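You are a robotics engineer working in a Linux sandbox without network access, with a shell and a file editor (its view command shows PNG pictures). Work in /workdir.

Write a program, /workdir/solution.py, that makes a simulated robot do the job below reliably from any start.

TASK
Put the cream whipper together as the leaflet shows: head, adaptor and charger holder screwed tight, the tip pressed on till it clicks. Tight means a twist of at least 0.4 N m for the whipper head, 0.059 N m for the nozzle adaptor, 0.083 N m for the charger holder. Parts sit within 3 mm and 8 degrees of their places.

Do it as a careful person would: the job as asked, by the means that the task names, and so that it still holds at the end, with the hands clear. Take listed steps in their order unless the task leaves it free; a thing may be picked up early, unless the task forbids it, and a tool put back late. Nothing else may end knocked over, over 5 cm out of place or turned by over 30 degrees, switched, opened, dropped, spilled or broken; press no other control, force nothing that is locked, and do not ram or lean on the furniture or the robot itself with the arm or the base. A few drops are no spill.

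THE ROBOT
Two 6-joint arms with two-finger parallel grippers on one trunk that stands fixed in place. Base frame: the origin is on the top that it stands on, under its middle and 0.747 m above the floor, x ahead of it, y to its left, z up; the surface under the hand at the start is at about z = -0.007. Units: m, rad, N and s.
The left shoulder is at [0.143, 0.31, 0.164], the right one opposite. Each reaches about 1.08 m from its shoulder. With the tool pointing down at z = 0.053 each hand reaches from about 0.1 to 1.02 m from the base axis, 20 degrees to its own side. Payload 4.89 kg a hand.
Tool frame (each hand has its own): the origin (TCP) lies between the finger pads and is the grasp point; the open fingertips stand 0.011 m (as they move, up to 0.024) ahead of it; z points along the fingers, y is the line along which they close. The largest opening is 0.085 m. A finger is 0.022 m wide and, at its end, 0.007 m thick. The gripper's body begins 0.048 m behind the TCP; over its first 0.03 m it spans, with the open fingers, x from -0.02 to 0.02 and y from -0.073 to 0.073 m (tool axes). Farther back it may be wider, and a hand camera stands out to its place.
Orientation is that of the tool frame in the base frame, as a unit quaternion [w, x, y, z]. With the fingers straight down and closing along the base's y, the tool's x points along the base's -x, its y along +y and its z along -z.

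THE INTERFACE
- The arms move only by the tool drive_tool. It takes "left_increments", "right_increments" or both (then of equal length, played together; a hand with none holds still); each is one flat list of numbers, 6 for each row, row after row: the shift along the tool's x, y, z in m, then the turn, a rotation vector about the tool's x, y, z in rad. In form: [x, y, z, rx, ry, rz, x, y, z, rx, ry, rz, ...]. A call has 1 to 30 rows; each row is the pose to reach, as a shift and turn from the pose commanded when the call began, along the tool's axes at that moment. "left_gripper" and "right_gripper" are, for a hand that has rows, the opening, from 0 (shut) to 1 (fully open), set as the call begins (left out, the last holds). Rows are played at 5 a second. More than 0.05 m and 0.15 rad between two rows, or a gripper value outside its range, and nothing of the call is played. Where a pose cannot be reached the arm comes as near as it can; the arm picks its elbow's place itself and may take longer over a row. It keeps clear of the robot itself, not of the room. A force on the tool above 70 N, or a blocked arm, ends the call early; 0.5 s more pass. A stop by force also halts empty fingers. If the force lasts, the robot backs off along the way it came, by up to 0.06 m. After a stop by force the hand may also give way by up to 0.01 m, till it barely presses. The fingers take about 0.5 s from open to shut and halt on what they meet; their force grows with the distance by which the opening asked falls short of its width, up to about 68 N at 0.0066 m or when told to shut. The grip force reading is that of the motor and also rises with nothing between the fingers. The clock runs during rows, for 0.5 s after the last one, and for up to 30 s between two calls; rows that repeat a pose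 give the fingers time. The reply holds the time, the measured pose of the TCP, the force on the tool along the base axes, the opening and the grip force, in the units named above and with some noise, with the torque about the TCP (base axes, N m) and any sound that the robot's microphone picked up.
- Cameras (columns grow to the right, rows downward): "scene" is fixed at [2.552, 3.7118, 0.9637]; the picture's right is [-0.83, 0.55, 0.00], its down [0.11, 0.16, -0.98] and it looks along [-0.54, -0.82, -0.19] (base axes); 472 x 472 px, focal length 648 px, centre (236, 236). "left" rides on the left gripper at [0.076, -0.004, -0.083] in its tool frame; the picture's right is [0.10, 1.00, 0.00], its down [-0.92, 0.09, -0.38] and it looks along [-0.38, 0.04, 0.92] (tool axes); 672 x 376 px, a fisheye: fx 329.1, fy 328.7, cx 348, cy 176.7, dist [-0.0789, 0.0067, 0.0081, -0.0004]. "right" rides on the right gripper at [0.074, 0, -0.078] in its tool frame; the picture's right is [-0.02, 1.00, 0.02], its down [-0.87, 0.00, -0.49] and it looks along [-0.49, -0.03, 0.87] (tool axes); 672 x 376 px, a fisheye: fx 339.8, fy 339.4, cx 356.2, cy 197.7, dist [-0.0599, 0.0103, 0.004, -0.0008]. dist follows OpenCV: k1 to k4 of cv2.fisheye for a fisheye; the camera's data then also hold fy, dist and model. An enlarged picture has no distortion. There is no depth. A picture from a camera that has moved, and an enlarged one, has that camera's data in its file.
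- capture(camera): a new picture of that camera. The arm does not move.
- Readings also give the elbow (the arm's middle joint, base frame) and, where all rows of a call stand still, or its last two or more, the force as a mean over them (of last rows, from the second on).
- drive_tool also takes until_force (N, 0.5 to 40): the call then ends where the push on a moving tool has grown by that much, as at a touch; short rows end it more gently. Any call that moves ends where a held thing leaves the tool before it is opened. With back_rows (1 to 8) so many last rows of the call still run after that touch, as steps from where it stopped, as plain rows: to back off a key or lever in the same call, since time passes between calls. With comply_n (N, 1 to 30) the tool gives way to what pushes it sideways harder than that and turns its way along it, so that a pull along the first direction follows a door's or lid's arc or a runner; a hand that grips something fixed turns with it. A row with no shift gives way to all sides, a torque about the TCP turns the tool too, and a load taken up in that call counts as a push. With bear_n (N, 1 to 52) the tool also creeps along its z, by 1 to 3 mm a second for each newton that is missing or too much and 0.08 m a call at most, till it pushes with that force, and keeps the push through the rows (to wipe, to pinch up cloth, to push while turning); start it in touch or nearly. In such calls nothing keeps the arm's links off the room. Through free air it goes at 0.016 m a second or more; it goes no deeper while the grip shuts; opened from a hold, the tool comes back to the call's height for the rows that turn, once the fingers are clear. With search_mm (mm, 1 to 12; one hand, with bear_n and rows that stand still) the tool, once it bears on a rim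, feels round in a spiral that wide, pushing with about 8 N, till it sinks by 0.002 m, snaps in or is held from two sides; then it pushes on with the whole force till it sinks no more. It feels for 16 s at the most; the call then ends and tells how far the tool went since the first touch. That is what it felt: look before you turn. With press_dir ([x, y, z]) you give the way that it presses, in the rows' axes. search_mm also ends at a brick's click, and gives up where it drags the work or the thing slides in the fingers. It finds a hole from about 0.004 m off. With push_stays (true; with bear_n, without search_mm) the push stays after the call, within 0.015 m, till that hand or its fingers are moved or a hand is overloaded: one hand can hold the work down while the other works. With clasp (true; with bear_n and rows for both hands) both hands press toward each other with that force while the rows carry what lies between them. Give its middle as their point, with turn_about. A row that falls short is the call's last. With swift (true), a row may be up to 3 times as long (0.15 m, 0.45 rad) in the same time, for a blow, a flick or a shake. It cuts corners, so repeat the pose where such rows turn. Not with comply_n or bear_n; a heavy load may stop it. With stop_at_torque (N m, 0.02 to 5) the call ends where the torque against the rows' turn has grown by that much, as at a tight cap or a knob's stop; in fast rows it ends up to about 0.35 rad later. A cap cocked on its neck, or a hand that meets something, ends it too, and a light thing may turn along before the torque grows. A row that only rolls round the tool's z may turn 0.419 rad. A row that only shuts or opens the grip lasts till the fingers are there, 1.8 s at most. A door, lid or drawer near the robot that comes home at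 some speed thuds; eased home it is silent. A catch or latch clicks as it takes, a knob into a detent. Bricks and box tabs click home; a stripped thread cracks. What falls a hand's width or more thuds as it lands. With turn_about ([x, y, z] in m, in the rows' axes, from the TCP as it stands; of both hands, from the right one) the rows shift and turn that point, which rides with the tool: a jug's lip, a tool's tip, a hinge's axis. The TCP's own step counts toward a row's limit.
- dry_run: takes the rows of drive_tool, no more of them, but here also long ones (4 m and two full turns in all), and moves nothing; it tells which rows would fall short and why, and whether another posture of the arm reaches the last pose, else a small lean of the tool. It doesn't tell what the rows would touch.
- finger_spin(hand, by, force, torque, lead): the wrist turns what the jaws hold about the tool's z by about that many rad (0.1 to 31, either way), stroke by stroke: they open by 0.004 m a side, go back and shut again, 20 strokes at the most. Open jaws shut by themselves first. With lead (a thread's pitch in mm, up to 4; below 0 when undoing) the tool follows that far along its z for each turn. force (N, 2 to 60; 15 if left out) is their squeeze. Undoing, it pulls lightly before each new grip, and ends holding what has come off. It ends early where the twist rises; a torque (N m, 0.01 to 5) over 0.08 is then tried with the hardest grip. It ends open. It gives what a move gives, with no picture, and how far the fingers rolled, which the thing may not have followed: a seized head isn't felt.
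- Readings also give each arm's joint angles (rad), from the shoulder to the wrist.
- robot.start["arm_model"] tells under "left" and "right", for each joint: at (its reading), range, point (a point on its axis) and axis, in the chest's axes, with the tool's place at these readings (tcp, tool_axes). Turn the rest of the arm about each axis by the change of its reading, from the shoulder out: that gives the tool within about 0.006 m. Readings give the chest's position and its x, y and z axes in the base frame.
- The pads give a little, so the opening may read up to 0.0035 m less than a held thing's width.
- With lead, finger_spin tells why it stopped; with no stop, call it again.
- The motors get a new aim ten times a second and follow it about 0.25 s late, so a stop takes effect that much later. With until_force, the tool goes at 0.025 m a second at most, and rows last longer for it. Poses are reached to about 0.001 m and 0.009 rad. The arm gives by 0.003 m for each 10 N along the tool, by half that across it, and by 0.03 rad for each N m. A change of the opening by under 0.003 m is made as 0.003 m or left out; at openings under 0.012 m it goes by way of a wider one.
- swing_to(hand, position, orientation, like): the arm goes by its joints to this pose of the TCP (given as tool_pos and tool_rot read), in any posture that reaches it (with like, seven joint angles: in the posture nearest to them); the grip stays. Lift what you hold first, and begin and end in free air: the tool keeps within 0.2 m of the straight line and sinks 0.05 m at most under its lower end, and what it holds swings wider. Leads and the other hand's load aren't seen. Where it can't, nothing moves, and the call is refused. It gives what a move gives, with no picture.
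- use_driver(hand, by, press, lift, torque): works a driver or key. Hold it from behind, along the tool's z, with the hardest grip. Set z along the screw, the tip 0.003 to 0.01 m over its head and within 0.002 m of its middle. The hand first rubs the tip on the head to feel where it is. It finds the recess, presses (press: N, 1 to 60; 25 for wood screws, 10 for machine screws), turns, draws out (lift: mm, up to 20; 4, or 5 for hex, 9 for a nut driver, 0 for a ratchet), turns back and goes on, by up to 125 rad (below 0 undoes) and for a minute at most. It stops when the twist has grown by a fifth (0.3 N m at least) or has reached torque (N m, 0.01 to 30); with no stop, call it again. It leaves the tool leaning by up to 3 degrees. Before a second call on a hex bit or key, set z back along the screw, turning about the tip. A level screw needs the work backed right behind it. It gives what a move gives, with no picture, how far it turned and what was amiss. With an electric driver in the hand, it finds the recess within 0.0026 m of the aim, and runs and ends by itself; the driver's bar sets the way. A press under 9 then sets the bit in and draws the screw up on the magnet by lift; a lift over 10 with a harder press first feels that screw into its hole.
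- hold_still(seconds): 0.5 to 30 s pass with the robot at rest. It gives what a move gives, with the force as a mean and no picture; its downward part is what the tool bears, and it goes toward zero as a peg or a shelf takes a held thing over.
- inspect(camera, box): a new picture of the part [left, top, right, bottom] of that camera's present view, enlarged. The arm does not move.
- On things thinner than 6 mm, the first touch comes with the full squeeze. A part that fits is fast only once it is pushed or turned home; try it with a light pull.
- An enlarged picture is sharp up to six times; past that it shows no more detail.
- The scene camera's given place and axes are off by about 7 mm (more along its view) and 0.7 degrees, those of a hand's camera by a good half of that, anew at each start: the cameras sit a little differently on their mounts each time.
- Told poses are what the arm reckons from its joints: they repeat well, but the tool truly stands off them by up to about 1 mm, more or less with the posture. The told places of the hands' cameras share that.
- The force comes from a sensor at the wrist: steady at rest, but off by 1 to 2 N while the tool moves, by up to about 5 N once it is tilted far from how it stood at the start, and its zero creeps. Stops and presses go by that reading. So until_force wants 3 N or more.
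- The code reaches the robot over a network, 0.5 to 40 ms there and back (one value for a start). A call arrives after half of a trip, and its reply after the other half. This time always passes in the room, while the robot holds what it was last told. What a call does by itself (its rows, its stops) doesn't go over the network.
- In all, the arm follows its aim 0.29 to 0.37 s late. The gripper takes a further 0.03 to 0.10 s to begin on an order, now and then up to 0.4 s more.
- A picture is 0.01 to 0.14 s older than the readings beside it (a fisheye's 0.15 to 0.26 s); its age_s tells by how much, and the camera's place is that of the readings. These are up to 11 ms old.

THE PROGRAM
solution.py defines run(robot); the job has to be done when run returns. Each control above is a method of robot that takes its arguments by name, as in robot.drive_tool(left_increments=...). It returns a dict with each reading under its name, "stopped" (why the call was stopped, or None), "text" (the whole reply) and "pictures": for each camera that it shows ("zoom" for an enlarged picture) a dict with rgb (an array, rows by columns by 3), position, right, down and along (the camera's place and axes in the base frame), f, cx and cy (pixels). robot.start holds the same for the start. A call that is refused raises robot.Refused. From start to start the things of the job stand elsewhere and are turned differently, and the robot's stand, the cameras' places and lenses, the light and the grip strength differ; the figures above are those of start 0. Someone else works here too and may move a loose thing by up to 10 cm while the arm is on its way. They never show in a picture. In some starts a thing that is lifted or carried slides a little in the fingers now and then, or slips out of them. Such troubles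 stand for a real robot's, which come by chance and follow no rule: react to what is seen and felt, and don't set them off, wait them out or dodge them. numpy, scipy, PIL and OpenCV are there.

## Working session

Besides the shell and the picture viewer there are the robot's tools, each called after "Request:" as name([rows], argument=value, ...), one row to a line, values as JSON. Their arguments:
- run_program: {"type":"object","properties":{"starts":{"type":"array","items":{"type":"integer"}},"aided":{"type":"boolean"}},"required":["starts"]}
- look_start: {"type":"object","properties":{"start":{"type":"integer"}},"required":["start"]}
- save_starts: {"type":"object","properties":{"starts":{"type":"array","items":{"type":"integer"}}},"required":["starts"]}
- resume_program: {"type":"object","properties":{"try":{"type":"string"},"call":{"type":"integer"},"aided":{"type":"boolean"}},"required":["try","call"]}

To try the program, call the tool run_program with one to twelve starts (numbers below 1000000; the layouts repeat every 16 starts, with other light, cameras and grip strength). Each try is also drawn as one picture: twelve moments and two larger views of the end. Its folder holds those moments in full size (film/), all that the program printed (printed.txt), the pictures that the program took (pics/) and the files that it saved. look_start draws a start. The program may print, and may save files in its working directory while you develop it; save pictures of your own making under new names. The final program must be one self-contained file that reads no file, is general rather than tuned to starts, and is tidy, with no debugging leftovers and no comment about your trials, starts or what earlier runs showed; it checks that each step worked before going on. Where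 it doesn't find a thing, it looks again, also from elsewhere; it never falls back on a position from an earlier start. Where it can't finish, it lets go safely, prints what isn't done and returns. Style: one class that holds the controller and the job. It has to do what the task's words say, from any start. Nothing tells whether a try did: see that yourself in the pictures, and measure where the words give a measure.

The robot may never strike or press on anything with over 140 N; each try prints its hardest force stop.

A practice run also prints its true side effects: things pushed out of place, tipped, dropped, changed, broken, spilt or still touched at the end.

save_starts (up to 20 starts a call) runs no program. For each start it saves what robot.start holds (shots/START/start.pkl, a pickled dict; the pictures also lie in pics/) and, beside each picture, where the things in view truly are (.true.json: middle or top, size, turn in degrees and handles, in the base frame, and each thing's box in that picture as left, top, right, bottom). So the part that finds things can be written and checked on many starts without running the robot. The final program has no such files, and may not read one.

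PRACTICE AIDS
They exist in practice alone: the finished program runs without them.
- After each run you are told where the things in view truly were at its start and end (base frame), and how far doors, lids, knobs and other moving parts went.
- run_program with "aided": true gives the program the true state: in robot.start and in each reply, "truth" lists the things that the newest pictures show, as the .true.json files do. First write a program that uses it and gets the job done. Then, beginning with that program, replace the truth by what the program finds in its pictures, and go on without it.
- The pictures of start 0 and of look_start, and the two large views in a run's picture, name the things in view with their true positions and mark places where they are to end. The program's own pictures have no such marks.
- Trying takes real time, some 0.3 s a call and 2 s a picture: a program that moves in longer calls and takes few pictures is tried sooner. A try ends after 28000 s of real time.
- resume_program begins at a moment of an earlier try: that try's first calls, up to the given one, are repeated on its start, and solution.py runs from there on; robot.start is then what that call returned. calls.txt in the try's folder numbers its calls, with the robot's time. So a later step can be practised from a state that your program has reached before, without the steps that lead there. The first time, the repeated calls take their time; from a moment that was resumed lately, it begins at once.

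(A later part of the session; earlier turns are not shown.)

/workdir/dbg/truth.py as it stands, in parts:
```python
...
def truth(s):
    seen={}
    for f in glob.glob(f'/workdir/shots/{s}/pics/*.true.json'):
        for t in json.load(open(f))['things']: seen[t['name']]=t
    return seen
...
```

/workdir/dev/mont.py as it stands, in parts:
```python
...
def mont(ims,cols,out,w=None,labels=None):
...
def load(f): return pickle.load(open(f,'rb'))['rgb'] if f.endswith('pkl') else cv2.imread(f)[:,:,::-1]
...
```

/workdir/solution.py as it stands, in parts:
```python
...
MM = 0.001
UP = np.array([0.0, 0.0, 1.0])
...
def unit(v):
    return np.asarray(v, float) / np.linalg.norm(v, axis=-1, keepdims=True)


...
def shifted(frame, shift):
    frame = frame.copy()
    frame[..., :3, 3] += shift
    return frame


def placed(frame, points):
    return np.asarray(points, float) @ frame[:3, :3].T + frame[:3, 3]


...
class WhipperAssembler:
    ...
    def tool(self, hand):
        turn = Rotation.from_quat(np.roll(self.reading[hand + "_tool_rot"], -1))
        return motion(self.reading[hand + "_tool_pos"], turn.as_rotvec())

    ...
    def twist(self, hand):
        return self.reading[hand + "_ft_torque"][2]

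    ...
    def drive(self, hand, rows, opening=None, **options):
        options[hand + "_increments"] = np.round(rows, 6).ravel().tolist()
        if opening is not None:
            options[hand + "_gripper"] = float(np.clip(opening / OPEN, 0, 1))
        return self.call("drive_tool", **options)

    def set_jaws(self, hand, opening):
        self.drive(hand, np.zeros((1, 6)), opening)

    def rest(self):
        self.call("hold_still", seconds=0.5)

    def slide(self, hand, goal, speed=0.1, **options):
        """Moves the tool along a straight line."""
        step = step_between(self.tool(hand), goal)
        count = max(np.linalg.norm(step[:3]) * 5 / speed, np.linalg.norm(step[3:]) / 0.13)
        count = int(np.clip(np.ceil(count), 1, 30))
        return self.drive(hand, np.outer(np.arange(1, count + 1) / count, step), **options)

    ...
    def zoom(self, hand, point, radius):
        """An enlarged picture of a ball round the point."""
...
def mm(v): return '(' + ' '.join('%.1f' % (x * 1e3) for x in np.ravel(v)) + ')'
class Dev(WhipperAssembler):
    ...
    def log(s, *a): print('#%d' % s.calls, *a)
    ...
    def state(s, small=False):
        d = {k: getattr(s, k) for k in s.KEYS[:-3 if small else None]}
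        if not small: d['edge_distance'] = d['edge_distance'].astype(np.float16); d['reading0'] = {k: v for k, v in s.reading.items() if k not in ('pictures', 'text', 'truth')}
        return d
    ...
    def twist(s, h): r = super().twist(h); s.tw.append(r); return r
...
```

```bash
cd /workdir && cat dev/full.py dev/f.sh dev/pr.sh dev/off.py dev/ed.py dev/show.py dev/mont.py dev/plot.py dev/t10.py
```

```text
import pickle, time, traceback, re
np.set_printoptions(precision=4, suppress=True, linewidth=200)
def mm(v): return '(' + ' '.join('%.1f' % (x * 1e3) for x in np.ravel(v)) + ')'
class Dev(WhipperAssembler):
    n = 0; calls = 0; SAVE = True
    def __init__(s, robot):
        s.truth = {}; s.fresh = set(); s.t0 = time.time(); s.tag = ''; s.heed(robot.start); super().__init__(robot)
    def heed(s, r):
        if r.get('truth'):
            s.fresh = {t['name'].split()[-1] for t in r['truth']}
            for t in r['truth']: s.truth[t['name'].split()[-1]] = t
    def log(s, *a): print('#%d' % s.calls, *a)
    def call(s, control, **k):
        r = super().call(control, **k); s.heed(r); s.calls += 1
        extra = [re.sub(r'; the commanded pose.*', '', l) for l in r['text'].split('\n') if not l.startswith(('left_', 'right_', 'time_s', 'chest', 'head pan', 'left joints', 'right joints')) and 'of its own' not in l and l]
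        opts = {a: (round(b, 3) if isinstance(b, float) else b) for a, b in k.items() if 'increments' not in a and a not in ('press_dir', 'turn_about', 'hand') and not ('gripper' in a and b > 0)}
        h = k.get('hand') or ('left' if 'left_increments' in k else 'right' if 'right_increments' in k else None)
        g = s.reading
        if h and (extra or opts): s.log('   .', h[0].upper(), opts, extra, mm(g[h + '_tool_pos']), 'F', g[h + '_force'], 'M', g[h + '_ft_torque'], 'w', g[h + '_grip_width'])
        if control in ('capture', 'inspect') and s.SAVE:
            h = k['camera']; p = r['pictures']['zoom' if control == 'inspect' else h]
            who = [f.name for f in traceback.extract_stack() if f.name in ('calibrate', 'search', 'examine', 'sight', 'measure', 'measure_grip')]
            p = dict(p, rgb=cv2.imencode('.jpg', p['rgb'][..., :3], [cv2.IMWRITE_JPEG_QUALITY, 97])[1], hand=h, state={k: v for k, v in g.items() if k not in ('pictures', 'text', 'truth')}, truth=dict(s.truth), me=s.state(small=True), calls=s.calls)
            pickle.dump(p, open(f'p{s.calls:04d}_{who[-1] if who else "x"}_{s.tag}.pkl', 'wb'))
        return r
    KEYS = ('parts', 'last_seen', 'fitted', 'scale', 'table', 'walls', 'mount', 'table_tone', 'held', 'worker', 'helper', 'hold', 'site', 'truth', 'calls', 'leaflet', 'clutter', 'edge_distance')
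    def state(s, small=False):
        d = {k: getattr(s, k) for k in s.KEYS[:-3 if small else None]}
        if not small: d['edge_distance'] = d['edge_distance'].astype(np.float16); d['reading0'] = {k: v for k, v in s.reading.items() if k not in ('pictures', 'text', 'truth')}
        return d
    def report(s, e):
        tb = traceback.extract_tb(e.__traceback__)
        s.log('!! SETBACK', repr(e), '<'.join(f.name for f in tb[::-1] if 'super()' not in (f.line or '')))
        if not isinstance(e, RuntimeError): traceback.print_exc(); s.bug = True
    bug = False
    def recover(s):
        if s.bug: raise SystemExit
        super().recover()
    def off(s, n, F=None):
        if n not in s.fresh or (F is None and n not in s.parts): return ''
        t = s.truth[n]; F = s.parts[n] if F is None else F; c = np.array(t['centre'], float); a = np.radians(t['yaw'])
        if n == 'head' and t['tilt'] < 10:
            c = np.r_[c[:2], t['foot_top_z'][0]] - heading(a + np.pi / 2) * (t['size'][1] - t['size'][0]) / 2
            return 'ERR %s yaw %.0f tilt %d' % (mm(F[:3, 3] - c), (np.degrees(np.arctan2(F[1, 0], F[0, 0]) - a) + 180) % 360 - 180, t['tilt'])
        return 'ERR %s tilt %.0f/%d' % (mm(s.middle(n, F) - c), np.degrees(np.arccos(np.clip(F[2, 2], -1, 1))), t['tilt'])
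    def fit_part(s, views, name, *a, **k):
        r = super().fit_part(views, name, *a, **k); s.qs.append(round(float(r[1]), 2)); return r
    qs = []
    def examine(s, n, p):
        s.tag = n; s.qs = []; r = super().examine(n, p); s.log('examine', n, mm(p), r, s.qs, s.off(n), 'scale %.3f' % s.scale if n == 'gasket' else ''); return r
    def sight(s, h, n):
        s.tag = n; s.qs = []; b = s.parts[n]
        try: super().sight(h, n)
        finally: s.log('sight', h, n, s.qs, mm((s.parts[n] - b)[:3, 3]) if n in s.parts else '', s.off(n))
    def measure(s, n):
        s.tag = n; s.qs = []; b = s.parts[n]
        try: super().measure(n)
        finally: s.log('measure', n, s.qs, mm((s.parts[n] - b)[:3, 3]) if n in s.parts else '', s.off(n))
    def measure_grip(s, h):
        g = s.held[h]; s.tag = g.name; s.qs = []; b = g.frame
        try: return super().measure_grip(h)
        finally: s.log('grip', g.name, s.qs, mm((g.frame - b)[:3, 3]), '%.1fdeg' % np.degrees(np.linalg.norm(step_between(b, g.frame)[3:])), s.off(g.name, s.tool(h) @ g.frame))
    def feel_table(s, v):
        super().feel_table(v); t = s.truth.get('bottle'); s.log('table', mm(s.table), t and (t['foot_top_z'], 'scale %.3f' % (t['size'][2] / .122)))
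    def choose_site(s):
        t = time.time(); r = super().choose_site(); s.log('SITE', r, s.helper, r and (mm(s.site), mm(s.parts['bottle'][:3, 3]), s.hold.round(2)), '%.0fs' % (time.time() - t)); return r
    def take(s, h, n, pick):
        s.log('TAKE', h, n, 'lean %.0f' % (np.degrees(np.arccos(-pick[2, 2].clip(-1, 1))) * np.sign(pick[2, 0] + 1e-6)), 'to axis %.0f' % np.degrees(np.arccos(np.clip(-pick[:3, 2] @ s.parts[n][:3, 2], -1, 1)))); super().take(h, n, pick)
    def relocate(s, n, spots=None):
        s.log('RELOCATE', n); super().relocate(n, spots)
    def foot_above(s, h, stage):
        r = super().foot_above(h, stage)
        if stage < 2: s.log('foot', s.held[h].name, mm((s.tool(h) @ s.held[h].frame)[:3, 3] - s.seat(s.held[h].name, 1)))
        return r
    def twist(s, h): r = super().twist(h); s.tw.append(r); return r
    tw = []
    def tighten(s, n):
        s.tw = []; r = super().tighten(n); s.log('TWIST', n, '%.2f' % r, s.tw); return r
    def fasten(s, n):
        try: super().fasten(n)
        finally:
            if 'truth' in s.robot.start and 'bottle' in s.parts: s.tag = n; s.zoom(s.helper, s.parts['bottle'][:3, 3] + UP * .165 * s.scale, .06)
            if n in s.parts: s.log('HOME', n, mm(s.parts[n][2, 3] - s.seat(n, 2)[2]), s.off(n))
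    def persist(s, step, *a):
        r = super().persist(step, *a); s.log('=====', step.__name__, *a, r, 'sim %.0fs real %.0fs' % (s.reading['time_s'], time.time() - s.t0))
        pickle.dump(s.state(), open(f'state{s.calls}.pkl', 'wb')); return r
def run(robot):
    try: Dev(robot).assemble()
    except SystemExit: pass
#!/bin/bash
cd /workdir/dev; ./mk.sh ../src/[0-5]*.py full.py "$@"; python3 -m py_compile ../solution.py; python3 -m pyflakes ../solution.py 2>/dev/null
#!/bin/bash
cat /workdir/runs/$1/printed.txt | sed 's/; the commanded pose[^]]*//; s/drive_tool //; s/stopped in row/STOP/; s/_gripper/_g/; s/\([0-9]\.[0-9]\{4\}\)[0-9]*/\1/g; s/the force on the tool changed by as much as was asked/force/; s/the torque grew by the amount asked/torque/; s/ (left hand)//; s/ (right hand)//; s/{} \[\] //; s/, /,/g' | cut -c1-${2:-260}
"""offline harness"""
import glob,pickle,time,sys
exec(''.join(open(f).read() for f in sorted(glob.glob('/workdir/src/[0-9]*.py'))))
from mont import mont
np.set_printoptions(precision=4,suppress=True,linewidth=170)
def loadp(pat): return [pickle.load(open(f,'rb')) for f in sorted(glob.glob(pat))]
def machine(start):
    return WhipperAssembler(SimpleNamespace(start=pickle.load(open(f'/workdir/shots/{start}/start.pkl','rb'))))
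def view(m,p):
    m.reading.update(p['state']); return m.make_view(p['hand'],p)
def draw(m,v,pts,im=None,col=(255,0,255)):
    im=np.ascontiguousarray(v.lens['rgb'][...,:3]).copy() if im is None else im
    for u in m.project(v,pts):
        if np.all(abs(u)<3000): cv2.circle(im,tuple(int(x) for x in np.round(u*8)),10,col,-1,cv2.LINE_AA,3)
    return im
def drawpart(m,v,name,F,im=None,col=(255,0,255),s=None):
    return draw(m,v,m.outline(m.solids(name),v,F@np.diag([MM*(s or m.scale)]*3+[1]))[0],im,col)
def loadj(pat):
    P=loadp(pat if pat.startswith('/') else '/workdir/runs/'+pat)
    for p in P:
        if p['rgb'].ndim<3: p['rgb']=cv2.imdecode(p['rgb'],1)
    return P
def revive(run,p):
    """the machine as it was when picture p was taken"""
    import re
    m=machine(0); fs=sorted(glob.glob(f'/workdir/runs/{run}/state*.pkl'),key=lambda f:int(re.findall(r'state(\d+)',f)[0]))
    if fs: d=pickle.load(open(fs[0],'rb')); d['edge_distance']=d['edge_distance'].astype(float); m.__dict__.update(d)
    m.__dict__.update(p['me']); m.reading.update(p['state'])
    for h in HANDS:
        for f in sorted(glob.glob(f'/workdir/runs/{run}/p*calibrate*.pkl')):
            c=pickle.load(open(f,'rb'))
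            if c['hand']==h and 'dist' in c:
                r=dict(m.reading); m.reading.update(c['state']); m.told_mount[h]=np.linalg.inv(m.tool(h))@pose(c['position'],c['along'],c['right']); m.lens[h]={k:c[k] for k in ('f','fy','cx','cy','dist')}; m.reading=r; break
    return m
def sub(path, old, new, count=1):
    s=open(path).read(); assert old in s, (path, old[:70]); open(path,'w').write(s.replace(old,new,count))
def redef(path, name, text):
    """replace a method (with its decorator) by text"""
    import re
    s=open(path).read(); m=re.search(r'(    @staticmethod\n)?    def '+name+r'\(.*?(?=\n    (def |@|# ---)|\n\ndef |\Z)',s,re.S); assert m,name
    open(path,'w').write(s[:m.start()]+(text.strip('\n')+'\n' if text.strip() else '')+s[m.end()+(0 if text.strip() else 1):])
H,R,V,F,A,C,J=('/workdir/src/'+n+'.py' for n in ('00_head','10_robot','20_vision','30_find','40_handle','45_act','50_job'))
exec(open('/workdir/dev/off.py').read()); exec(open('/workdir/dev/plot.py').read())
cols,w=int(sys.argv[1]),int(sys.argv[2]); ims=[]
for pat in sys.argv[3:]:
    for p in loadj(pat):
        im=np.zeros((672,672,3),np.uint8); r=p['rgb'][:672,:672,:3]; im[:r.shape[0],:r.shape[1]]=r
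        im=cv2.resize(im,(w,w),interpolation=cv2.INTER_AREA); cv2.putText(im,str(p.get('calls','')),(4,16),0,.55,(255,255,0),2); ims.append(im)
sheet(ims,cols)
import sys,pickle,glob,cv2,numpy as np
def mont(ims,cols,out,w=None,labels=None):
    if w: ims=[cv2.resize(i,(w,int(i.shape[0]*w/i.shape[1])),interpolation=cv2.INTER_AREA) for i in ims]
    H=max(i.shape[0] for i in ims); W=max(i.shape[1] for i in ims)
    rows=(len(ims)+cols-1)//cols; M=np.zeros((rows*H,cols*W,3),np.uint8)
    for k,i in enumerate(ims):
        i=np.ascontiguousarray(i)
        if labels: cv2.putText(i,labels[k],(3,14),0,.5,(255,255,0),1)
        M[k//cols*H:k//cols*H+i.shape[0],k%cols*W:k%cols*W+i.shape[1]]=i
    cv2.imwrite(out,M[:,:,::-1])
def load(f): return pickle.load(open(f,'rb'))['rgb'] if f.endswith('pkl') else cv2.imread(f)[:,:,::-1]
if __name__=='__main__':
    fs=sys.argv[3:]
    mont([load(f) for f in fs],int(sys.argv[1]),'/workdir/dbg/a.png',int(sys.argv[2]),[f.split('/')[-1] for f in fs])
def plot(m,extra=None,title=''):
    im=np.full((520,620,3),255,np.uint8); k=380
    def px(p): return (int(310-p[1]*k),int(380-p[0]*k))
    g=grid(np.arange(-.4,.9,.008),np.arange(-.8,.8,.008),[0])
    for p in g[m.on_map(m.edge_distance,g)>0]: cv2.circle(im,px(p),2,(215,235,215),-1)
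    for n,d in m.walls: t=np.cross(n,UP); cv2.line(im,px(n*d+t),px(n*d-t),(0,0,0),2)
    for balls,c in ((m.helping_arm(),(255,170,170)),(m.leaflet,(200,200,120)),(m.clutter,(120,120,120)),(m.mast(),(180,180,180)))+(((extra,(170,170,255)),) if extra is not None else ()):
        for b in balls: cv2.circle(im,px(b),int(b[3]*k),c,1)
    for h in HANDS: cv2.circle(im,px(SHOULDER*MIRROR[h]),25,(0,0,0),2)
    for n,F in m.parts.items():
        for b in m.part_balls(n,F): cv2.circle(im,px(b),int(b[3]*k),(0,0,200),-1)
        cv2.putText(im,n[:4],tuple(np.add(px(F[:3,3]),(8,-4)).tolist()),0,.4,(0,0,0),1)
    cv2.putText(im,title,(10,20),0,.6,(0,0,0),1); return im
def sheet(ims,cols,path='/workdir/dbg/a.png'):
    from PIL import Image
    while len(ims)%cols: ims.append(ims[0]*0)
    Image.fromarray(np.vstack([np.hstack(ims[i:i+cols]) for i in range(0,len(ims),cols)])).save(path)
exec(open('sv.py').read()); exec(open('devmix.py').read()); exec(open('plot.py').read())
def world(s):
    f=f'/tmp/w{s}.pkl'
    if not os.path.exists(f):
        m,V=survey_data(s); back=m.find_leaflet(V); m.find_table(V,back); m.rule_out(V,m.leaflet)
        m.scale=m.truth['bottle']['size'][2]/.122; m.table=m.truth['bottle']['foot_top_z'][0]
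        for n in PARTS: m.parts[n]=Dev.true_frame(m,n); m.rule_out(V,m.part_balls(n,m.parts[n]))
        m.find_clutter(V); pickle.dump({k:getattr(m,k) for k in ('parts','scale','table','walls','leaflet','clutter','edge_distance','mount')},open(f,'wb'))
    m=machine(s); m.__dict__.update(pickle.load(open(f,'rb'))); return m
if __name__=='__main__':
  ims=[]
  for s in map(int,sys.argv[1:]):
    m=world(s); t=time.time(); r=m.choose_site(); print(s,r,m.helper,m.site,m.parts['bottle'][:2,3],r and m.hold,'%.0fs'%(time.time()-t))
    print('   no grips',{h:[n for n in PARTS if not m.free_grips(h,n,m.surroundings([n]))] for h in HANDS})
    ims.append(plot(m,title=str(s)))
    if not r: continue
    m.note('bottle',pose(m.site)); out=[]
    for n in PARTS[1:]:
        p=m.choose_pick(m.worker,n,m.helping_arm()); out.append(n+(' NONE' if p is None else ' %.0f/%.0f'%(np.degrees(np.arccos(-p[2,2])),np.degrees(np.arccos(-p[:3,2]@m.parts[n][:3,2])))))
    print('   ',' | '.join(out))
  sheet(ims,3)
```

```bash
cd /workdir && ls runs/031_start18/ runs/041_start1 | head -120; cd dev; python3 - <<'E'
import pickle,glob,cv2,numpy as np
from mont import mont
fs=sorted(glob.glob('/workdir/runs/031_start18/p00*_leaf.pkl'))
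ims=[]
for f in fs:
    p=pickle.load(open(f,'rb')); r=p['rgb']
    if r.ndim<3: r=cv2.imdecode(r,1)
    ims.append(r[...,:3])
print(len(ims))
mont(ims,3,'/workdir/dbg/a.png',620,[f.split('/')[-1] for f in fs])
E
```

```text
runs/031_start18/:
calls.txt
film
film.png
p000_leaf.pkl
p001_leaf.pkl
p002_leaf.pkl
p003_leaf.pkl
p004_leaf.pkl
pics
printed.txt
solution.py

runs/041_start1:
calls.txt
film
film.png
p0006_calibrate_.pkl
p0007_calibrate_.pkl
p0010_calibrate_.pkl
p0013_calibrate_.pkl
p0016_calibrate_.pkl
p0019_calibrate_.pkl
p0022_calibrate_.pkl
p0024_calibrate_.pkl
p0025_calibrate_.pkl
p0028_calibrate_.pkl
p0031_calibrate_.pkl
p0034_calibrate_.pkl
p0037_calibrate_.pkl
p0040_calibrate_.pkl
p0049_examine_gasket.pkl
p0053_examine_gasket.pkl
p0056_examine_piston.pkl
p0060_examine_piston.pkl
p0063_examine_adaptor.pkl
p0067_examine_adaptor.pkl
p0070_examine_charger.pkl
p0074_examine_charger.pkl
p0077_examine_bottle.pkl
p0081_examine_bottle.pkl
p0084_examine_holder.pkl
p0088_examine_holder.pkl
p0092_examine_holder.pkl
p0096_examine_holder.pkl
p0101_examine_holder.pkl
p0105_examine_holder.pkl
p0110_examine_holder.pkl
p0114_examine_holder.pkl
p0119_search_holder.pkl
p0122_search_holder.pkl
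p0125_search_holder.pkl
p0128_search_holder.pkl
p0131_search_holder.pkl
p0136_examine_holder.pkl
p0140_examine_holder.pkl
p0145_examine_holder.pkl
p0149_examine_holder.pkl
p0154_examine_holder.pkl
p0158_examine_holder.pkl
p0161_examine_tip.pkl
p0165_examine_tip.pkl
p0168_examine_head.pkl
p0172_examine_head.pkl
p0176_sight_bottle.pkl
p0183_measure_grip_bottle.pkl
p0186_measure_grip_bottle.pkl
p0193_examine_bottle.pkl
p0197_examine_bottle.pkl
p0204_sight_bottle.pkl
p0212_measure_bottle.pkl
p0216_measure_bottle.pkl
p0221_sight_gasket.pkl
p0229_measure_grip_gasket.pkl
p0232_measure_grip_gasket.pkl
p0244_examine_gasket.pkl
p0248_examine_gasket.pkl
p0251_measure_bottle.pkl
p0255_measure_bottle.pkl
p0259_sight_gasket.pkl
p0266_measure_grip_gasket.pkl
p0269_measure_grip_gasket.pkl
p0284_x_gasket.pkl
p0287_measure_bottle.pkl
p0291_measure_bottle.pkl
p0296_sight_head.pkl
p0303_measure_grip_head.pkl
p0306_measure_grip_head.pkl
p0369_measure_head.pkl
p0373_measure_head.pkl
p0374_x_head.pkl
p0377_measure_head.pkl
p0381_measure_head.pkl
p0386_sight_piston.pkl
p0393_measure_grip_piston.pkl
p0396_measure_grip_piston.pkl
p0407_x_piston.pkl
p0410_measure_head.pkl
p0414_measure_head.pkl
p0419_sight_adaptor.pkl
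p0426_measure_grip_adaptor.pkl
p0430_measure_grip_adaptor.pkl
p0460_x_adaptor.pkl
p0463_measure_head.pkl
p0467_measure_head.pkl
p0472_sight_charger.pkl
p0479_measure_grip_charger.pkl
p0482_measure_grip_charger.pkl
p0494_x_charger.pkl
p0497_measure_head.pkl
p0501_measure_head.pkl
p0506_sight_holder.pkl
p0510_examine_holder.pkl
p0514_examine_holder.pkl
p0517_measure_head.pkl
p0521_measure_head.pkl
p0525_sight_holder.pkl
p0532_measure_grip_holder.pkl
p0536_measure_grip_holder.pkl
p0570_x_holder.pkl
5
```

View /workdir/dbg/a.png

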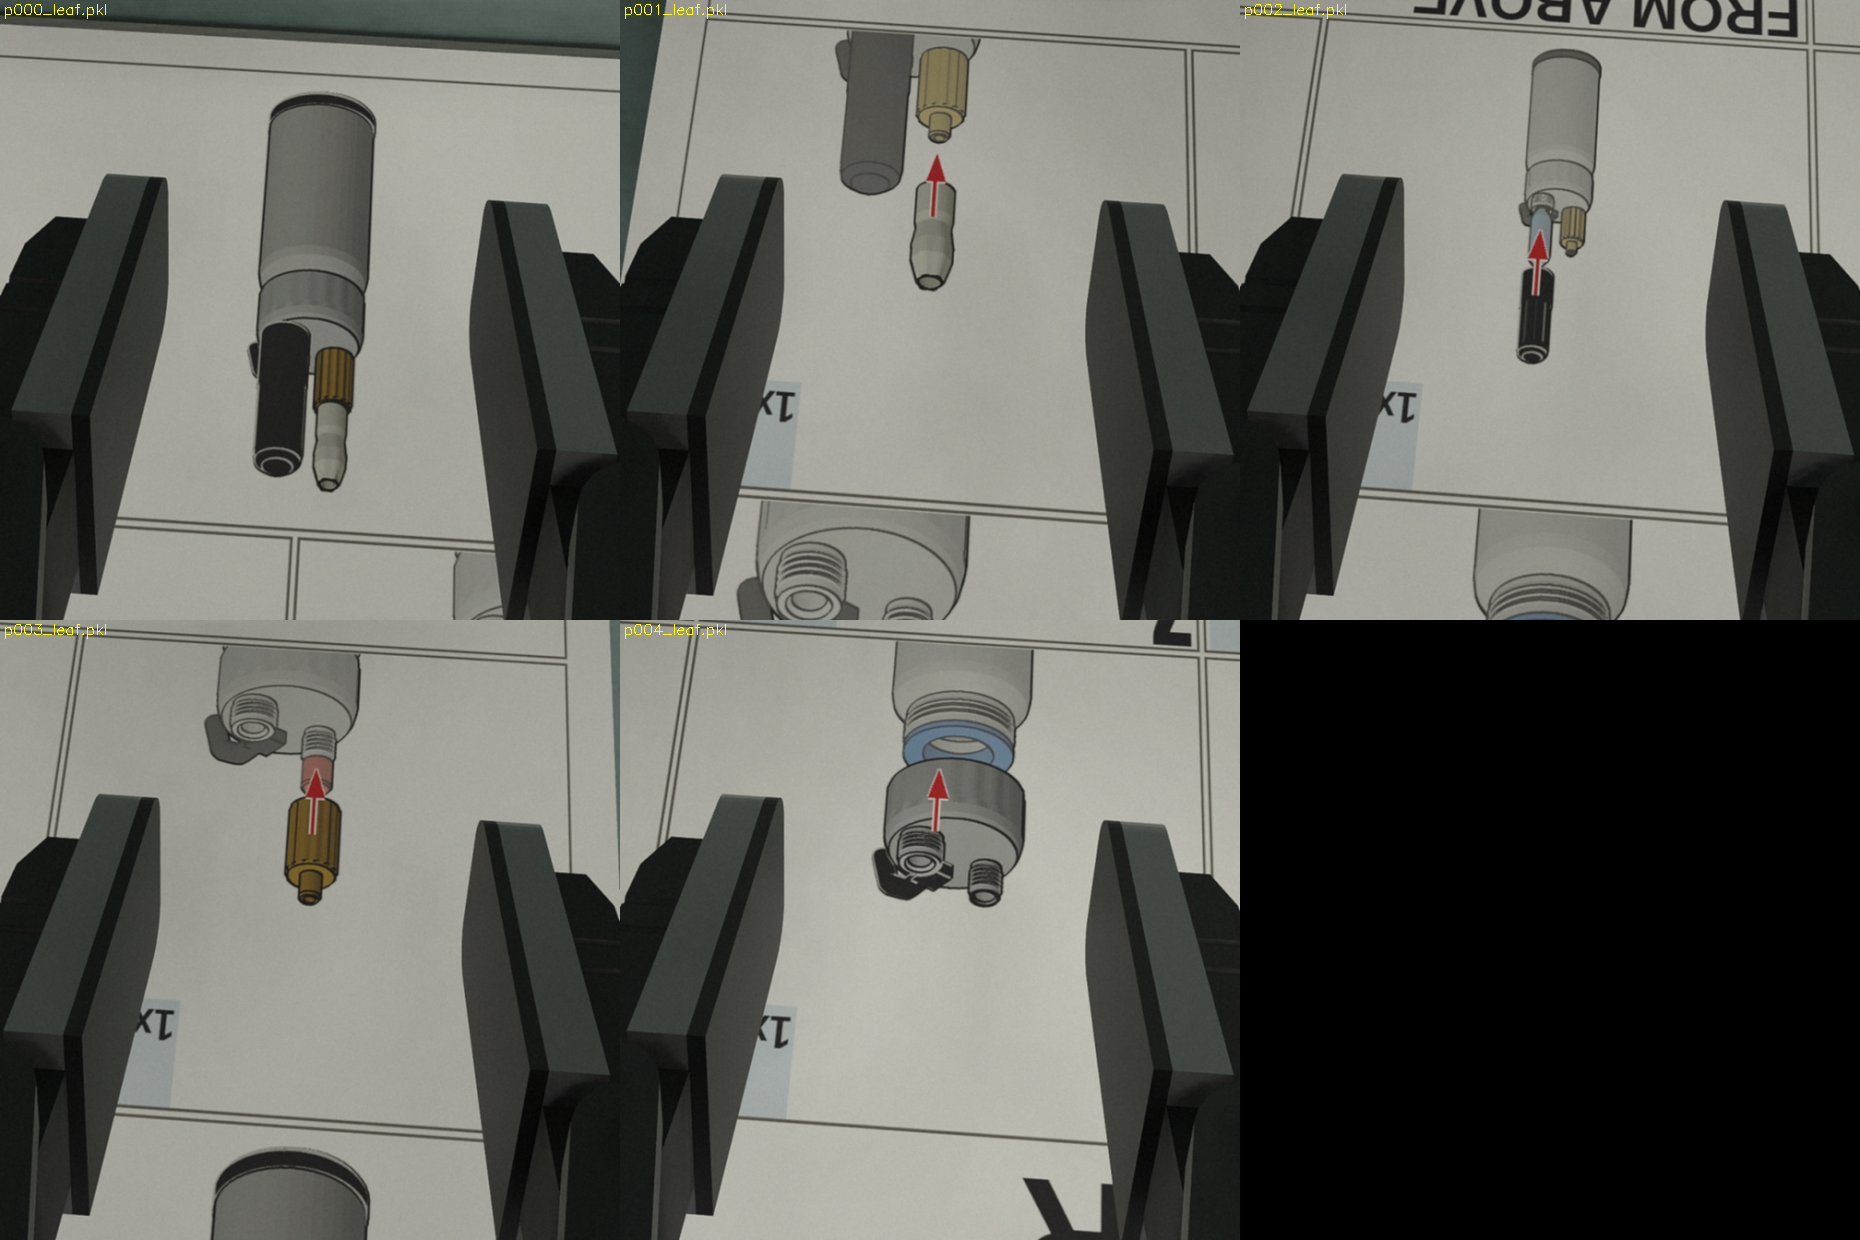

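```bash
cd /workdir/dev; python3 show.py 3 600 '041_start1/p0494*.pkl' '041_start1/p0570*.pkl' '041_start1/p06*_x_*.pkl'; ./pr.sh 041_start1 230 | awk -F'[# ]' '$2>=530 && $2<=575' | grep -v "_g': 0.0} \[\]" | head -70
```

```text
#532 grip holder [0.31,0.3] (0.9 -0.3 2.7) 3.3deg ERR (-0.8 -0.3 -1.6) tilt 87/90
#536 grip holder [0.22,0.23] (-0.3 -0.0 0.1) 0.1deg ERR (0.7 -0.6 -1.1) tilt 0/3
#539    . L {'until_force': 4} ['STOP 16: force'] (430.5 -117.9 247.8) F [-1.0,0.6,0.0] M [0.06,-0.08,-0.02] w 0.0262
#539 foot holder (0.8 0.8 31.3)
#540    . L {'bear_n': 10,'search_mm': 3} ['the left tool went since the first touch: [-0.0001,-0.0013,-0.0026]'] (430.5 -119.6 217.2) F [-0.9,3.3,6.0] M [0.18,-0.42,-0.01] w 0.0262
#540 foot holder (1.3 0.1 0.8)
#554    . L {'until_force': 6} [] (442.9 -123.7 223.5) F [-0.5,0.1,0.7] M [-0.02,-0.07,0.0] w 0.0388
#556    . L {'by': 26,'force': 15,'torque': 0.1,'lead': np.float64(2.156)} ['fingers rolled: 11.833','strokes: 6','stopped: the twist at the wrist rose to the torque asked for'] (443.8 -123.0 220.5) F [-0.3,0.1,0.6] M [-0.03,-0.06
#564 TWIST holder 0.18 [0.0,0.05,0.1,0.18,0.21]
#568    . L {'until_force': 4} ['STOP 6: force'] (442.8 -123.2 250.2) F [-0.2,0.1,1.2] M [-0.01,-0.06,-0.01] w 0.0
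#570 HOME holder (3.7) ERR (0.2 -0.6 -1.2) tilt 0/0
#570 ===== add holder True sim 1085s real 1945s
```

View /workdir/dbg/a.png

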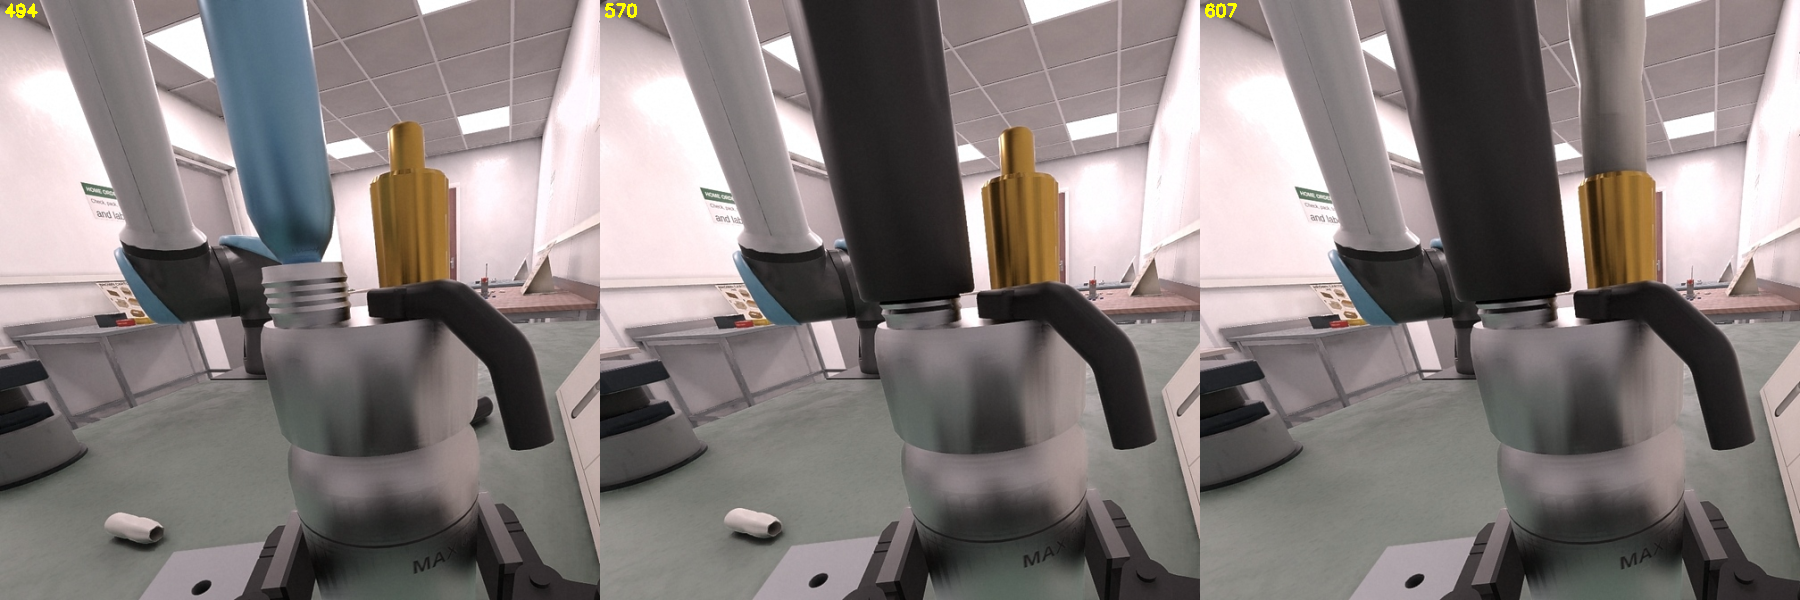

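```bash
cd /workdir/dev; cat mk.sh xr.sh x.sh; sed -n 550,566p ../runs/041_start1/calls.txt | cut -c1-200; for r in 033 034 035 036 037 038 039; do echo == $r; d=$(ls -d ../runs/${r}_* | head -1); tail -n 14 $d/printed.txt | cut -c1-200; done
```

```text
#!/bin/bash
cd /workdir/dev; cat "$@" > ../solution.py
#!/bin/bash
# xr.sh run files : build with the state of that run
cd /workdir/dev; r=$1; shift; echo "STATE='$(base64 -w0 ../runs/$r/state.pkl)'" > /tmp/state.py; ./x.sh /tmp/state.py "$@"
#!/bin/bash
cd /workdir/dev; ./mk.sh ../src/[0-5]*.py devmix.py exp.py "$@"
550 1016.1 s drive_tool
551 1017.1 s drive_tool
552 1018.1 s drive_tool
553 1019.1 s drive_tool
554 1021.3 s drive_tool
555 1022.3 s drive_tool
556 1069.9 s finger_spin
557 1071.0 s hold_still
558 1072.0 s drive_tool
559 1073.2 s drive_tool
560 1074.3 s drive_tool
561 1075.5 s drive_tool
562 1076.8 s drive_tool
563 1077.8 s drive_tool
564 1079.0 s drive_tool
565 1080.4 s drive_tool
566 1081.2 s drive_tool
== 033
align 0 [ 0.164  -0.0224  0.0622]
   TRUE holder [0.169, -0.064, 0.231] yaw 118.0 tilt 1 [0.195, 0.267]
  #24 drive_tool {'until_force': 4} ["stopped in row 26 (left hand): the force on the tool changed by as much as was asked; the commanded pose now lies on the row's line, as far along as the tool got"
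foot [-0.0035 -0.0144  0.0331] [ 0.0004  0.0001 -0.0019]
   TRUE holder [0.169, -0.064, 0.173] yaw 118.0 tilt 0 [0.138, 0.209]
  #27 drive_tool {'left_gripper': 0.4317647058823529} [] L [0.1615, -0.0509, 0.1994] F [-0.2, 0.5, 0.6] M [0.02, 0.28, 0.06] w 0.0364 0.1 q6 0.021
   TRUE holder [0.17, -0.065, 0.173] yaw 118.0 tilt 0 [0.138, 0.209]
clear 0.011971769973461707
align 0 [-0.0303 -0.2716 -0.7993]
  #34 drive_tool {'left_gripper': 0.0} [] L [0.1697, -0.0648, 0.2089] F [0.8, -0.1, 0.7] M [-0.03, 0.12, 0.02] w 0.0248 56.9 q6 0.028
   TRUE holder [0.17, -0.065, 0.173] yaw 118.0 tilt 0 [0.138, 0.209]
  #37 finger_spin {'hand': 'left', 'by': 15, 'force': 15, 'torque': 0.16, 'lead': 2.0} ['fingers rolled: 4.939', 'strokes: 4', 'stopped: the twist at the wrist rose to the torque asked for'] L [0.1696
   TRUE holder [0.17, -0.065, 0.172] yaw 165.0 tilt 0 [0.136, 0.207]
   TRUE head [0.185, -0.053, 0.124] yaw -105.0 tilt 0 [0.104, 0.144]
== 034
back 144 [ 0.169  -0.0652  0.2072] [0.4 0.2 0.7] [0.02, 0.13, 0.0] [0.169, -0.065, 0.172] -167.0 0 [0.136, 0.208] -105.0
C 117 [ 0.1695 -0.0662  0.2048] [0.3 0.6 1.9] [0.01, 0.14, 0.03] [0.17, -0.066, 0.172] 164.0 0 [0.136, 0.207] -105.0
back 163 [ 0.1699 -0.0663  0.2051] [0.7 0.2 0.5] [0.02, 0.13, 0.01] [0.17, -0.065, 0.172] -150.0 0 [0.136, 0.208] -105.0
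side 163 [ 0.1684 -0.0679  0.2054] [ 4.   2.7 -0.1] [0.22, -0.06, 0.03] [0.169, -0.067, 0.172] -150.0 1 [0.136, 0.208] -105.0
B 114 [ 0.1684 -0.0669  0.2049] [0.2 1.  1.3] [0.08, 0.21, 0.04] [0.169, -0.066, 0.172] 161.0 0 [0.136, 0.208] -107.0
centre 114 [ 0.17   -0.0658  0.2049] [-2.4 -3.1 -0.3] [-0.08, 0.27, 0.05] [0.17, -0.065, 0.172] 161.0 0 [0.136, 0.207] -107.0
['fingers rolled: -6.981', 'strokes: 3', 'stopped: it has come off its thread and is still held']
undone 154 [ 0.169  -0.0659  0.212 ] [ 0.3 -0.2 -0.8] [0.06, 0.09, 0.0] [0.169, -0.066, 0.179] -160.0 0 [0.143, 0.215] -107.0
lifted 154 [ 0.1689 -0.0658  0.2234] [ 0.6 -0.1 -0.9] [0.03, 0.1, 0.01] [0.169, -0.066, 0.191] -160.0 0 [0.155, 0.227] -107.0
down 58 [ 0.1691 -0.0659  0.2064] [-0.1 -0.4 -1.3] [-0.02, -0.03, 0.01] [0.169, -0.066, 0.173] 104.0 0 [0.138, 0.209] -107.0
['fingers rolled: 5.672', 'strokes: 4', 'stopped: the twist at the wrist rose to the torque asked for']
A -34 [ 0.1694 -0.0656  0.2046] [ 0.4 -0.4  0.1] [0.07, 0.08, 0.02] [0.169, -0.066, 0.172] 132.0 0 [0.136, 0.208] -107.0
== 035
start -85 [ 0.169  -0.0649  0.2072] [ 0.8 -0.1 -0.2] 0.02 [0.169, -0.065] 165.0 0 [0.136, 0.208] -105.0
-7.33 stopped: it has come off its t off 58 [ 0.1686 -0.0663  0.2131] [0.8 0.9 0.9] 0.02 [0.169, -0.066] 127.0 1 [0.141, 0.213] -105.0
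down 57 [ 0.169  -0.0659  0.2101] [ 1.1  0.5 -0.2] 0.01 [0.169, -0.066] 128.0 0 [0.138, 0.209] -105.0
5.428 stopped: the twist at the wris A -35 [ 0.1688 -0.0656  0.2079] [ 0.4 -0.2  0. ] 0.02 [0.169, -0.066] 163.0 0 [0.136, 0.208] -106.0
-6.475 stopped: it has come off its t drop 58 [ 0.1685 -0.065   0.2261] [ 0.   0.3 -0.5] -0.01 [0.169, -0.065] 72.0 0 [0.138, 0.209] -106.0
5.445 stopped: the twist at the wris B -39 [ 0.169  -0.0657  0.207 ] [ 0.4 -0.1  0.2] 0.02 [0.169, -0.066] 99.0 0 [0.136, 0.207] -110.0
C 127 [ 0.1687 -0.0656  0.2068] [-2.2 -0.8  0.3] 0.58 [0.168, -0.067] 83.0 0 [0.136, 0.208] -120.0
C 92 [ 0.1697 -0.0654  0.2068] [ 0.3 -0.3  0.3] 0.58 [0.167, -0.067] 81.0 0 [0.136, 0.208] -121.0
C 58 [ 0.1695 -0.0664  0.2067] [ 0.3 -1.1  0.4] 0.55 [0.167, -0.066] 82.0 1 [0.136, 0.208] -121.0
C 23 [ 0.1685 -0.0668  0.2066] [-0.8 -3.   0.4] 0.38 [0.167, -0.066] 84.0 1 [0.136, 0.208] -121.0
== 036
-42:0.02 -45:0.02 -48:0.01 -51:0.03 -54:0.02 -57:0.01 -60:0.01 -63:0.02 -65:0.02 -68:0.03 -71:0.02 -74:0.03 -77:0.01 -80:0.00 -83:0.03 -85:0.04 -88:0.12 -91:0.22
(266.0, [0.136, 0.208])
-89:0.08 -87:0.01 -85:0.00 -82:0.01 -80:0.00 -77:0.02 -75:0.01 -73:-0.01 -71:0.01 -69:0.01
(234.0, [0.138, 0.209]) (269.0, [0.136, 0.207]) 325.0
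(218.0, [0.138, 0.209]) (269.0, [0.136, 0.208]) 309.0
(206.0, [0.138, 0.209]) (254.0, [0.136, 0.208]) 312.0
(170.0, [0.141, 0.214]) (186.0, [0.137, 0.208]) 344.0
== 037
align 0 [0.  0.1 0.1]
(330.0, [0.138, 0.209], 0.173, 0, 0) 5.672 (359.0, [0.136, 0.207], 0.172, 0, 0)
align 2 [0.  0.  0.4]
(60.0, [0.135, 0.21], 0.172, 6, 6) 0.0 (36.0, [0.136, 0.21], 0.173, 5, 5)
align 7 [-0.7  0.1  0. ]
(353.0, [0.134, 0.21], 0.172, 9, 9) 0.0 (356.0, [0.134, 0.211], 0.172, 11, 11)
align 2 [ 0.1  0.1 -0.8]
-40 (354.0, [0.135, 0.211], 0.173, 10, 10) [0.3 0.  0. ] [0.02, 0.07, 0.0] False [-0.01, 0.05, 0.01] (354.0, [0.135, 0.211], 0.173, 10, 10)
align 7 [-0.5  0.1  0.4]
140 (353.0, [0.135, 0.211], 0.173, 9, 9) [ 0.2 -0.6  0.1] [0.1, 0.04, 0.01] False [0.04, 0.05, 0.01] (353.0, [0.135, 0.211], 0.173, 9, 9)
align 6 [ 0.  -0.1 -0.2]
50 (352.0, [0.135, 0.211], 0.173, 8, 8) [-2.1  2.2  0. ] [0.01, 0.08, 0.04] False [0.08, 0.07, 0.04] (19.0, [0.135, 0.211], 0.173, 10, 10)
align 3 [0.  0.  0.7]
230 (353.0, [0.135, 0.211], 0.173, 7, 7) [ 0.7 -0.7  0.2] [0.11, 0.1, 0.02] False [0.07, 0.09, 0.01] (353.0, [0.135, 0.211], 0.173, 7, 7)
== 038
0.41 True 1.5 (280.0, [0.136, 0.208], 0, -108.0, 0.0)
0.44 True 1.400000000000091 (280.0, [0.136, 0.207], 0, -108.0, 0.0)
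row 1 steps farther than a row can; nothing moved
-40 [4.9 3.7 0. ] [0.22, -0.18, 0.02] True (270.0, [0.136, 0.208], 1, -109.0, 0.0)
140 [-3.6 -4.  -0.1] [-0.17, 0.32, 0.03] True (271.0, [0.136, 0.208], 1, -110.0, 0.0)
50 [-3.6  4.3  2.2] [0.35, 0.27, 0.03] True (268.0, [0.136, 0.208], 1, -111.0, 0.02)
230 [ 4.6 -4.6  1.3] [-0.31, -0.13, 0.01] True (269.0, [0.136, 0.209], 1, -113.0, 0.0)
== 039
back (157.0, [0.14, 0.214], -165.0)
back (282.0, [0.141, 0.213], -108.0)
backfirst (282.0, [0.141, 0.213], -108.0) 422 (322.0, [0.14, 0.214], 155.0)
off (51.0, [0.147, 0.221], 175.0)
align 7 [-0.1 -0.3  0.1]
push (50.0, [0.14, 0.214], 177.0) 657 (82.0, [0.138, 0.212], -92.0)
off (136.0, [0.142, 0.214], 8.0)
align 7 [ 0.3 -0.4 -0.6]
hover (115.0, [0.141, 0.213], 108.0) [ 0.5 -0.5 -0.3]
hover (115.0, [0.141, 0.213], 108.0) 1146 (120.0, [0.138, 0.211], 180.0)
```

```bash
cd /workdir/dev; cat > fr.sh <<'E'
#!/bin/bash
# fr.sh RUN CALL files : build with the program's state of that run at (or just before) that call; files define exp(s)
cd /workdir/dev; python3 - "$1" "$2" <<'P' > /tmp/state.py
import sys,glob,re,pickle,base64,zlib
from types import SimpleNamespace
run,call=sys.argv[1],int(sys.argv[2])
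S=sorted((int(re.findall(r'state(\d+)',f)[0]),f) for f in glob.glob(f'/workdir/runs/{run}/state*.pkl')); S=[x for x in S if x[0]<=call]
d=pickle.load(open(S[-1][1],'rb'))
P=sorted((int(re.findall(r'/p(\d+)_',f)[0]),f) for f in glob.glob(f'/workdir/runs/{run}/p0*.pkl')); P=[x for x in P if S[-1][0]<x[0]<=call]
if P: d.update(pickle.load(open(P[-1][1],'rb'))['me'])
d['calls']=call
print("STATE=%r"%base64.b64encode(zlib.compress(pickle.dumps(d))).decode())
print('''
def run(robot):
    import base64, zlib
    Dev.SAVE = False; s = Dev(robot); n = s.calls; Dev.SAVE = True; t = s.truth
    s.__dict__.update(pickle.loads(zlib.decompress(base64.b64decode(STATE)))); s.calls += n; s.truth.update(t); s.edge_distance = s.edge_distance.astype(float)
    try: exp(s)
    except SystemExit: pass
''')
P
shift; shift; ./f.sh /tmp/state.py "$@"
E
chmod +x fr.sh
cat > h1.py <<'E'
def exp(s):
    W,Hh=s.worker,s.helper
    head=s.parts['head']; foot=placed(head,np.array([15.05,0,31])*MM*s.scale)
    toblock=unit(head[:3,:3]@np.array([-9.85,7.9,0])); tang=np.cross(UP,toblock)
    cam=s.tool(Hh)@s.mount[Hh]; print('cam right',cam[:3,0],'to foot',foot-cam[:3,3],'toblock',toblock)
    def shot(tag):
        s.rest(); s.tag=tag; s.zoom(Hh,foot+toblock*0.004+UP*0.004,0.021); t=s.truth['holder']; h=s.truth['head']
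        s.log(tag,'F',s.reading[W+'_force'],'M',s.reading[W+'_ft_torque'],'HM',s.reading[Hh+'_ft_torque'],mm(s.tool(W)[:3,3]),'yaw',(t['yaw']-h['yaw'])%360,t['tilt'],h['yaw'],h['tilt'])
    shot('a02')
    s.set_jaws(W,0.04); shot('free')
    s.set_jaws(W,0); shot('grip')
    for k in range(12):
        s.drive(W,[(0,0,0,0,0,0.025)]*3)
        if s.twist(W)>0.45: break
    shot('t45')
    s.set_jaws(W,0.04); shot('free2')
    s.set_jaws(W,0); s.drive(W,[(0,0,0,0,0,-0.1*k) for k in range(1,6)]); shot('back')
    base=s.tool(W)
    for name,d in (('away',-toblock),('toward',toblock)):
        for a in (0.002,0.005):
            s.slide(W,shifted(base,d*a),0.01); shot(name+str(int(a*1000)))
    s.slide(W,base,0.01); shot('mid')
    s.slide(W,shifted(base,-UP*0.008),0.01); shot('down')
    s.slide(W,shifted(base,UP*0.004),0.01); shot('up')
    s.slide(W,base,0.01); s.set_jaws(W,0.04)
E
./fr.sh 041_start1 564 h1.py; ls -la ../solution.py
```

```text
-rw-r--r-- 1 agent agent 169820 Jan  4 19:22 ../solution.py
```

Request:
resume_program(try="041_start1", call=562, aided=true)

```text
start 1: the program ran to its end; ended at 1115 s after 48 calls; force stops 0; side effects: whipper bottle is still touched; picture: runs/042_start1/film.png
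truly, at the start (base frame, m): whipper bottle middle [0.195, 0.161, 0.063], turned 116.0 degrees; head gasket middle [0.233, 0.067, 0.002], turned -128.0 degrees; valve piston middle [0.311, 0.137, 0.009], turned -35.0 degrees; gas charger middle [0.202, 0.001, 0.03], turned 1.0 degrees; whipper head middle [0.356, 0.236, 0.019], turned 43.0 degrees; nozzle adaptor middle [0.471, 0.062, 0.008], turned 171.0 degrees; charger holder middle [0.459, 0.143, 0.011], turned -126.0 degrees; piping tip middle [0.246, -0.069, 0.006], turned 174.0 degrees; leaflet middle [0.646, 0.035, 0.126], turned -94.0 degrees; grey drying board middle [0.357, -0.152, 0.005], turned -72.0 degrees
truly, at the end (base frame, m): whipper bottle middle [0.453, -0.111, 0.063], turned 152.0 degrees; whipper head middle [0.463, -0.119, 0.137], turned -128.0 degrees; nozzle adaptor middle [0.464, -0.097, 0.164], turned -109.0 degrees; charger holder middle [0.443, -0.124, 0.188], turned -131.0 degrees; piping tip middle [0.246, -0.069, 0.006], turned 174.0 degrees; grey drying board middle [0.357, -0.152, 0.005], turned -72.0 degrees; leaflet middle [0.646, 0.035, 0.126], turned -94.0 degrees
cam right [ 0.9702  0.2293 -0.0778] to foot [-0.0423  0.0775 -0.0039] toblock [ 0.9647  0.2633 -0.0005]
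#568 a02 F [-0.5, -0.2, 0.4] M [-0.05, -0.08, 0.22] HM [0.18, 0.29, -0.39] (443.7 -122.8 220.6) yaw 326.0 0 -128.0 0
#571 free F [-0.1, 0.4, 0.2] M [-0.08, -0.02, 0.0] HM [0.15, 0.05, -0.1] (443.7 -122.8 220.6) yaw 328.0 0 -127.0 0
#572    . L {'left_gripper': 0.0} [] (443.7 -122.8 220.8) F [-0.2, -0.5, 0.2] M [-0.07, -0.06, 0.0] w 0.0258
#574 grip F [-0.4, 0.2, 0.5] M [-0.02, -0.15, 0.02] HM [0.33, 0.17, -0.25] (443.7 -122.8 220.8) yaw 330.0 0 -128.0 0
#582 t45 F [-1.9, 1.2, 0.1] M [-0.13, -0.23, 0.56] HM [0.16, 0.14, -0.8] (443.6 -122.6 220.7) yaw 323.0 0 -129.0 0
#585 free2 F [-0.4, 0.6, -0.4] M [-0.1, -0.06, 0.0] HM [0.3, 0.08, -0.26] (443.6 -122.6 220.6) yaw 329.0 0 -128.0 0
#586    . L {'left_gripper': 0.0} [] (443.5 -122.7 220.8) F [-1.4, 0.9, 1.7] M [-0.14, -0.02, 0.05] w 0.0262
#589 back F [-2.9, 1.5, 1.8] M [0.53, -0.66, -0.02] HM [-0.34, 0.7, -0.18] (443.5 -122.7 221.0) yaw 357.0 0 -128.0 0
#592 away2 F [2.9, 3.3, 0.1] M [0.0, -0.37, 0.0] HM [0.42, -0.04, -0.2] (442.5 -123.4 221.1) yaw 357.0 0 -128.0 0
#595 away5 F [7.5, 2.1, 0.7] M [0.19, -0.53, -0.01] HM [0.34, -0.39, -0.12] (440.2 -123.4 221.4) yaw 357.0 1 -128.0 1
#598 toward2 F [3.9, 1.6, 2.2] M [0.39, -0.47, -0.01] HM [0.82, -0.09, -0.32] (443.7 -122.6 221.1) yaw 357.0 0 -128.0 0
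#601 toward5 F [-4.3, -0.2, 3.5] M [0.22, -0.18, 0.0] HM [0.16, 0.46, -0.15] (446.5 -121.9 221.6) yaw 357.0 1 -128.0 1
#604 mid F [1.2, -1.9, 4.4] M [0.31, 0.28, 0.01] HM [0.41, -0.35, -0.19] (443.9 -122.8 221.1) yaw 357.0 0 -128.0 0
#607 down F [-4.7, -0.5, 21.9] M [0.35, -0.56, -0.03] HM [-0.96, 1.28, 0.18] (443.8 -123.6 220.8) yaw 356.0 0 -127.0 0
#610 up F [1.0, -3.2, 12.7] M [-0.14, -0.2, 0.0] HM [0.0, 0.04, -0.16] (444.0 -123.3 220.9) yaw 357.0 0 -128.0 0
```

```bash
cd /workdir/dev; python3 show.py 3 640 '042_start1/p*_free.pkl' '042_start1/p*t45.pkl' '042_start1/p*back.pkl' '042_start1/p*away5.pkl' '042_start1/p*toward5.pkl' '042_start1/p*down.pkl'
```

```text
(no output)
```

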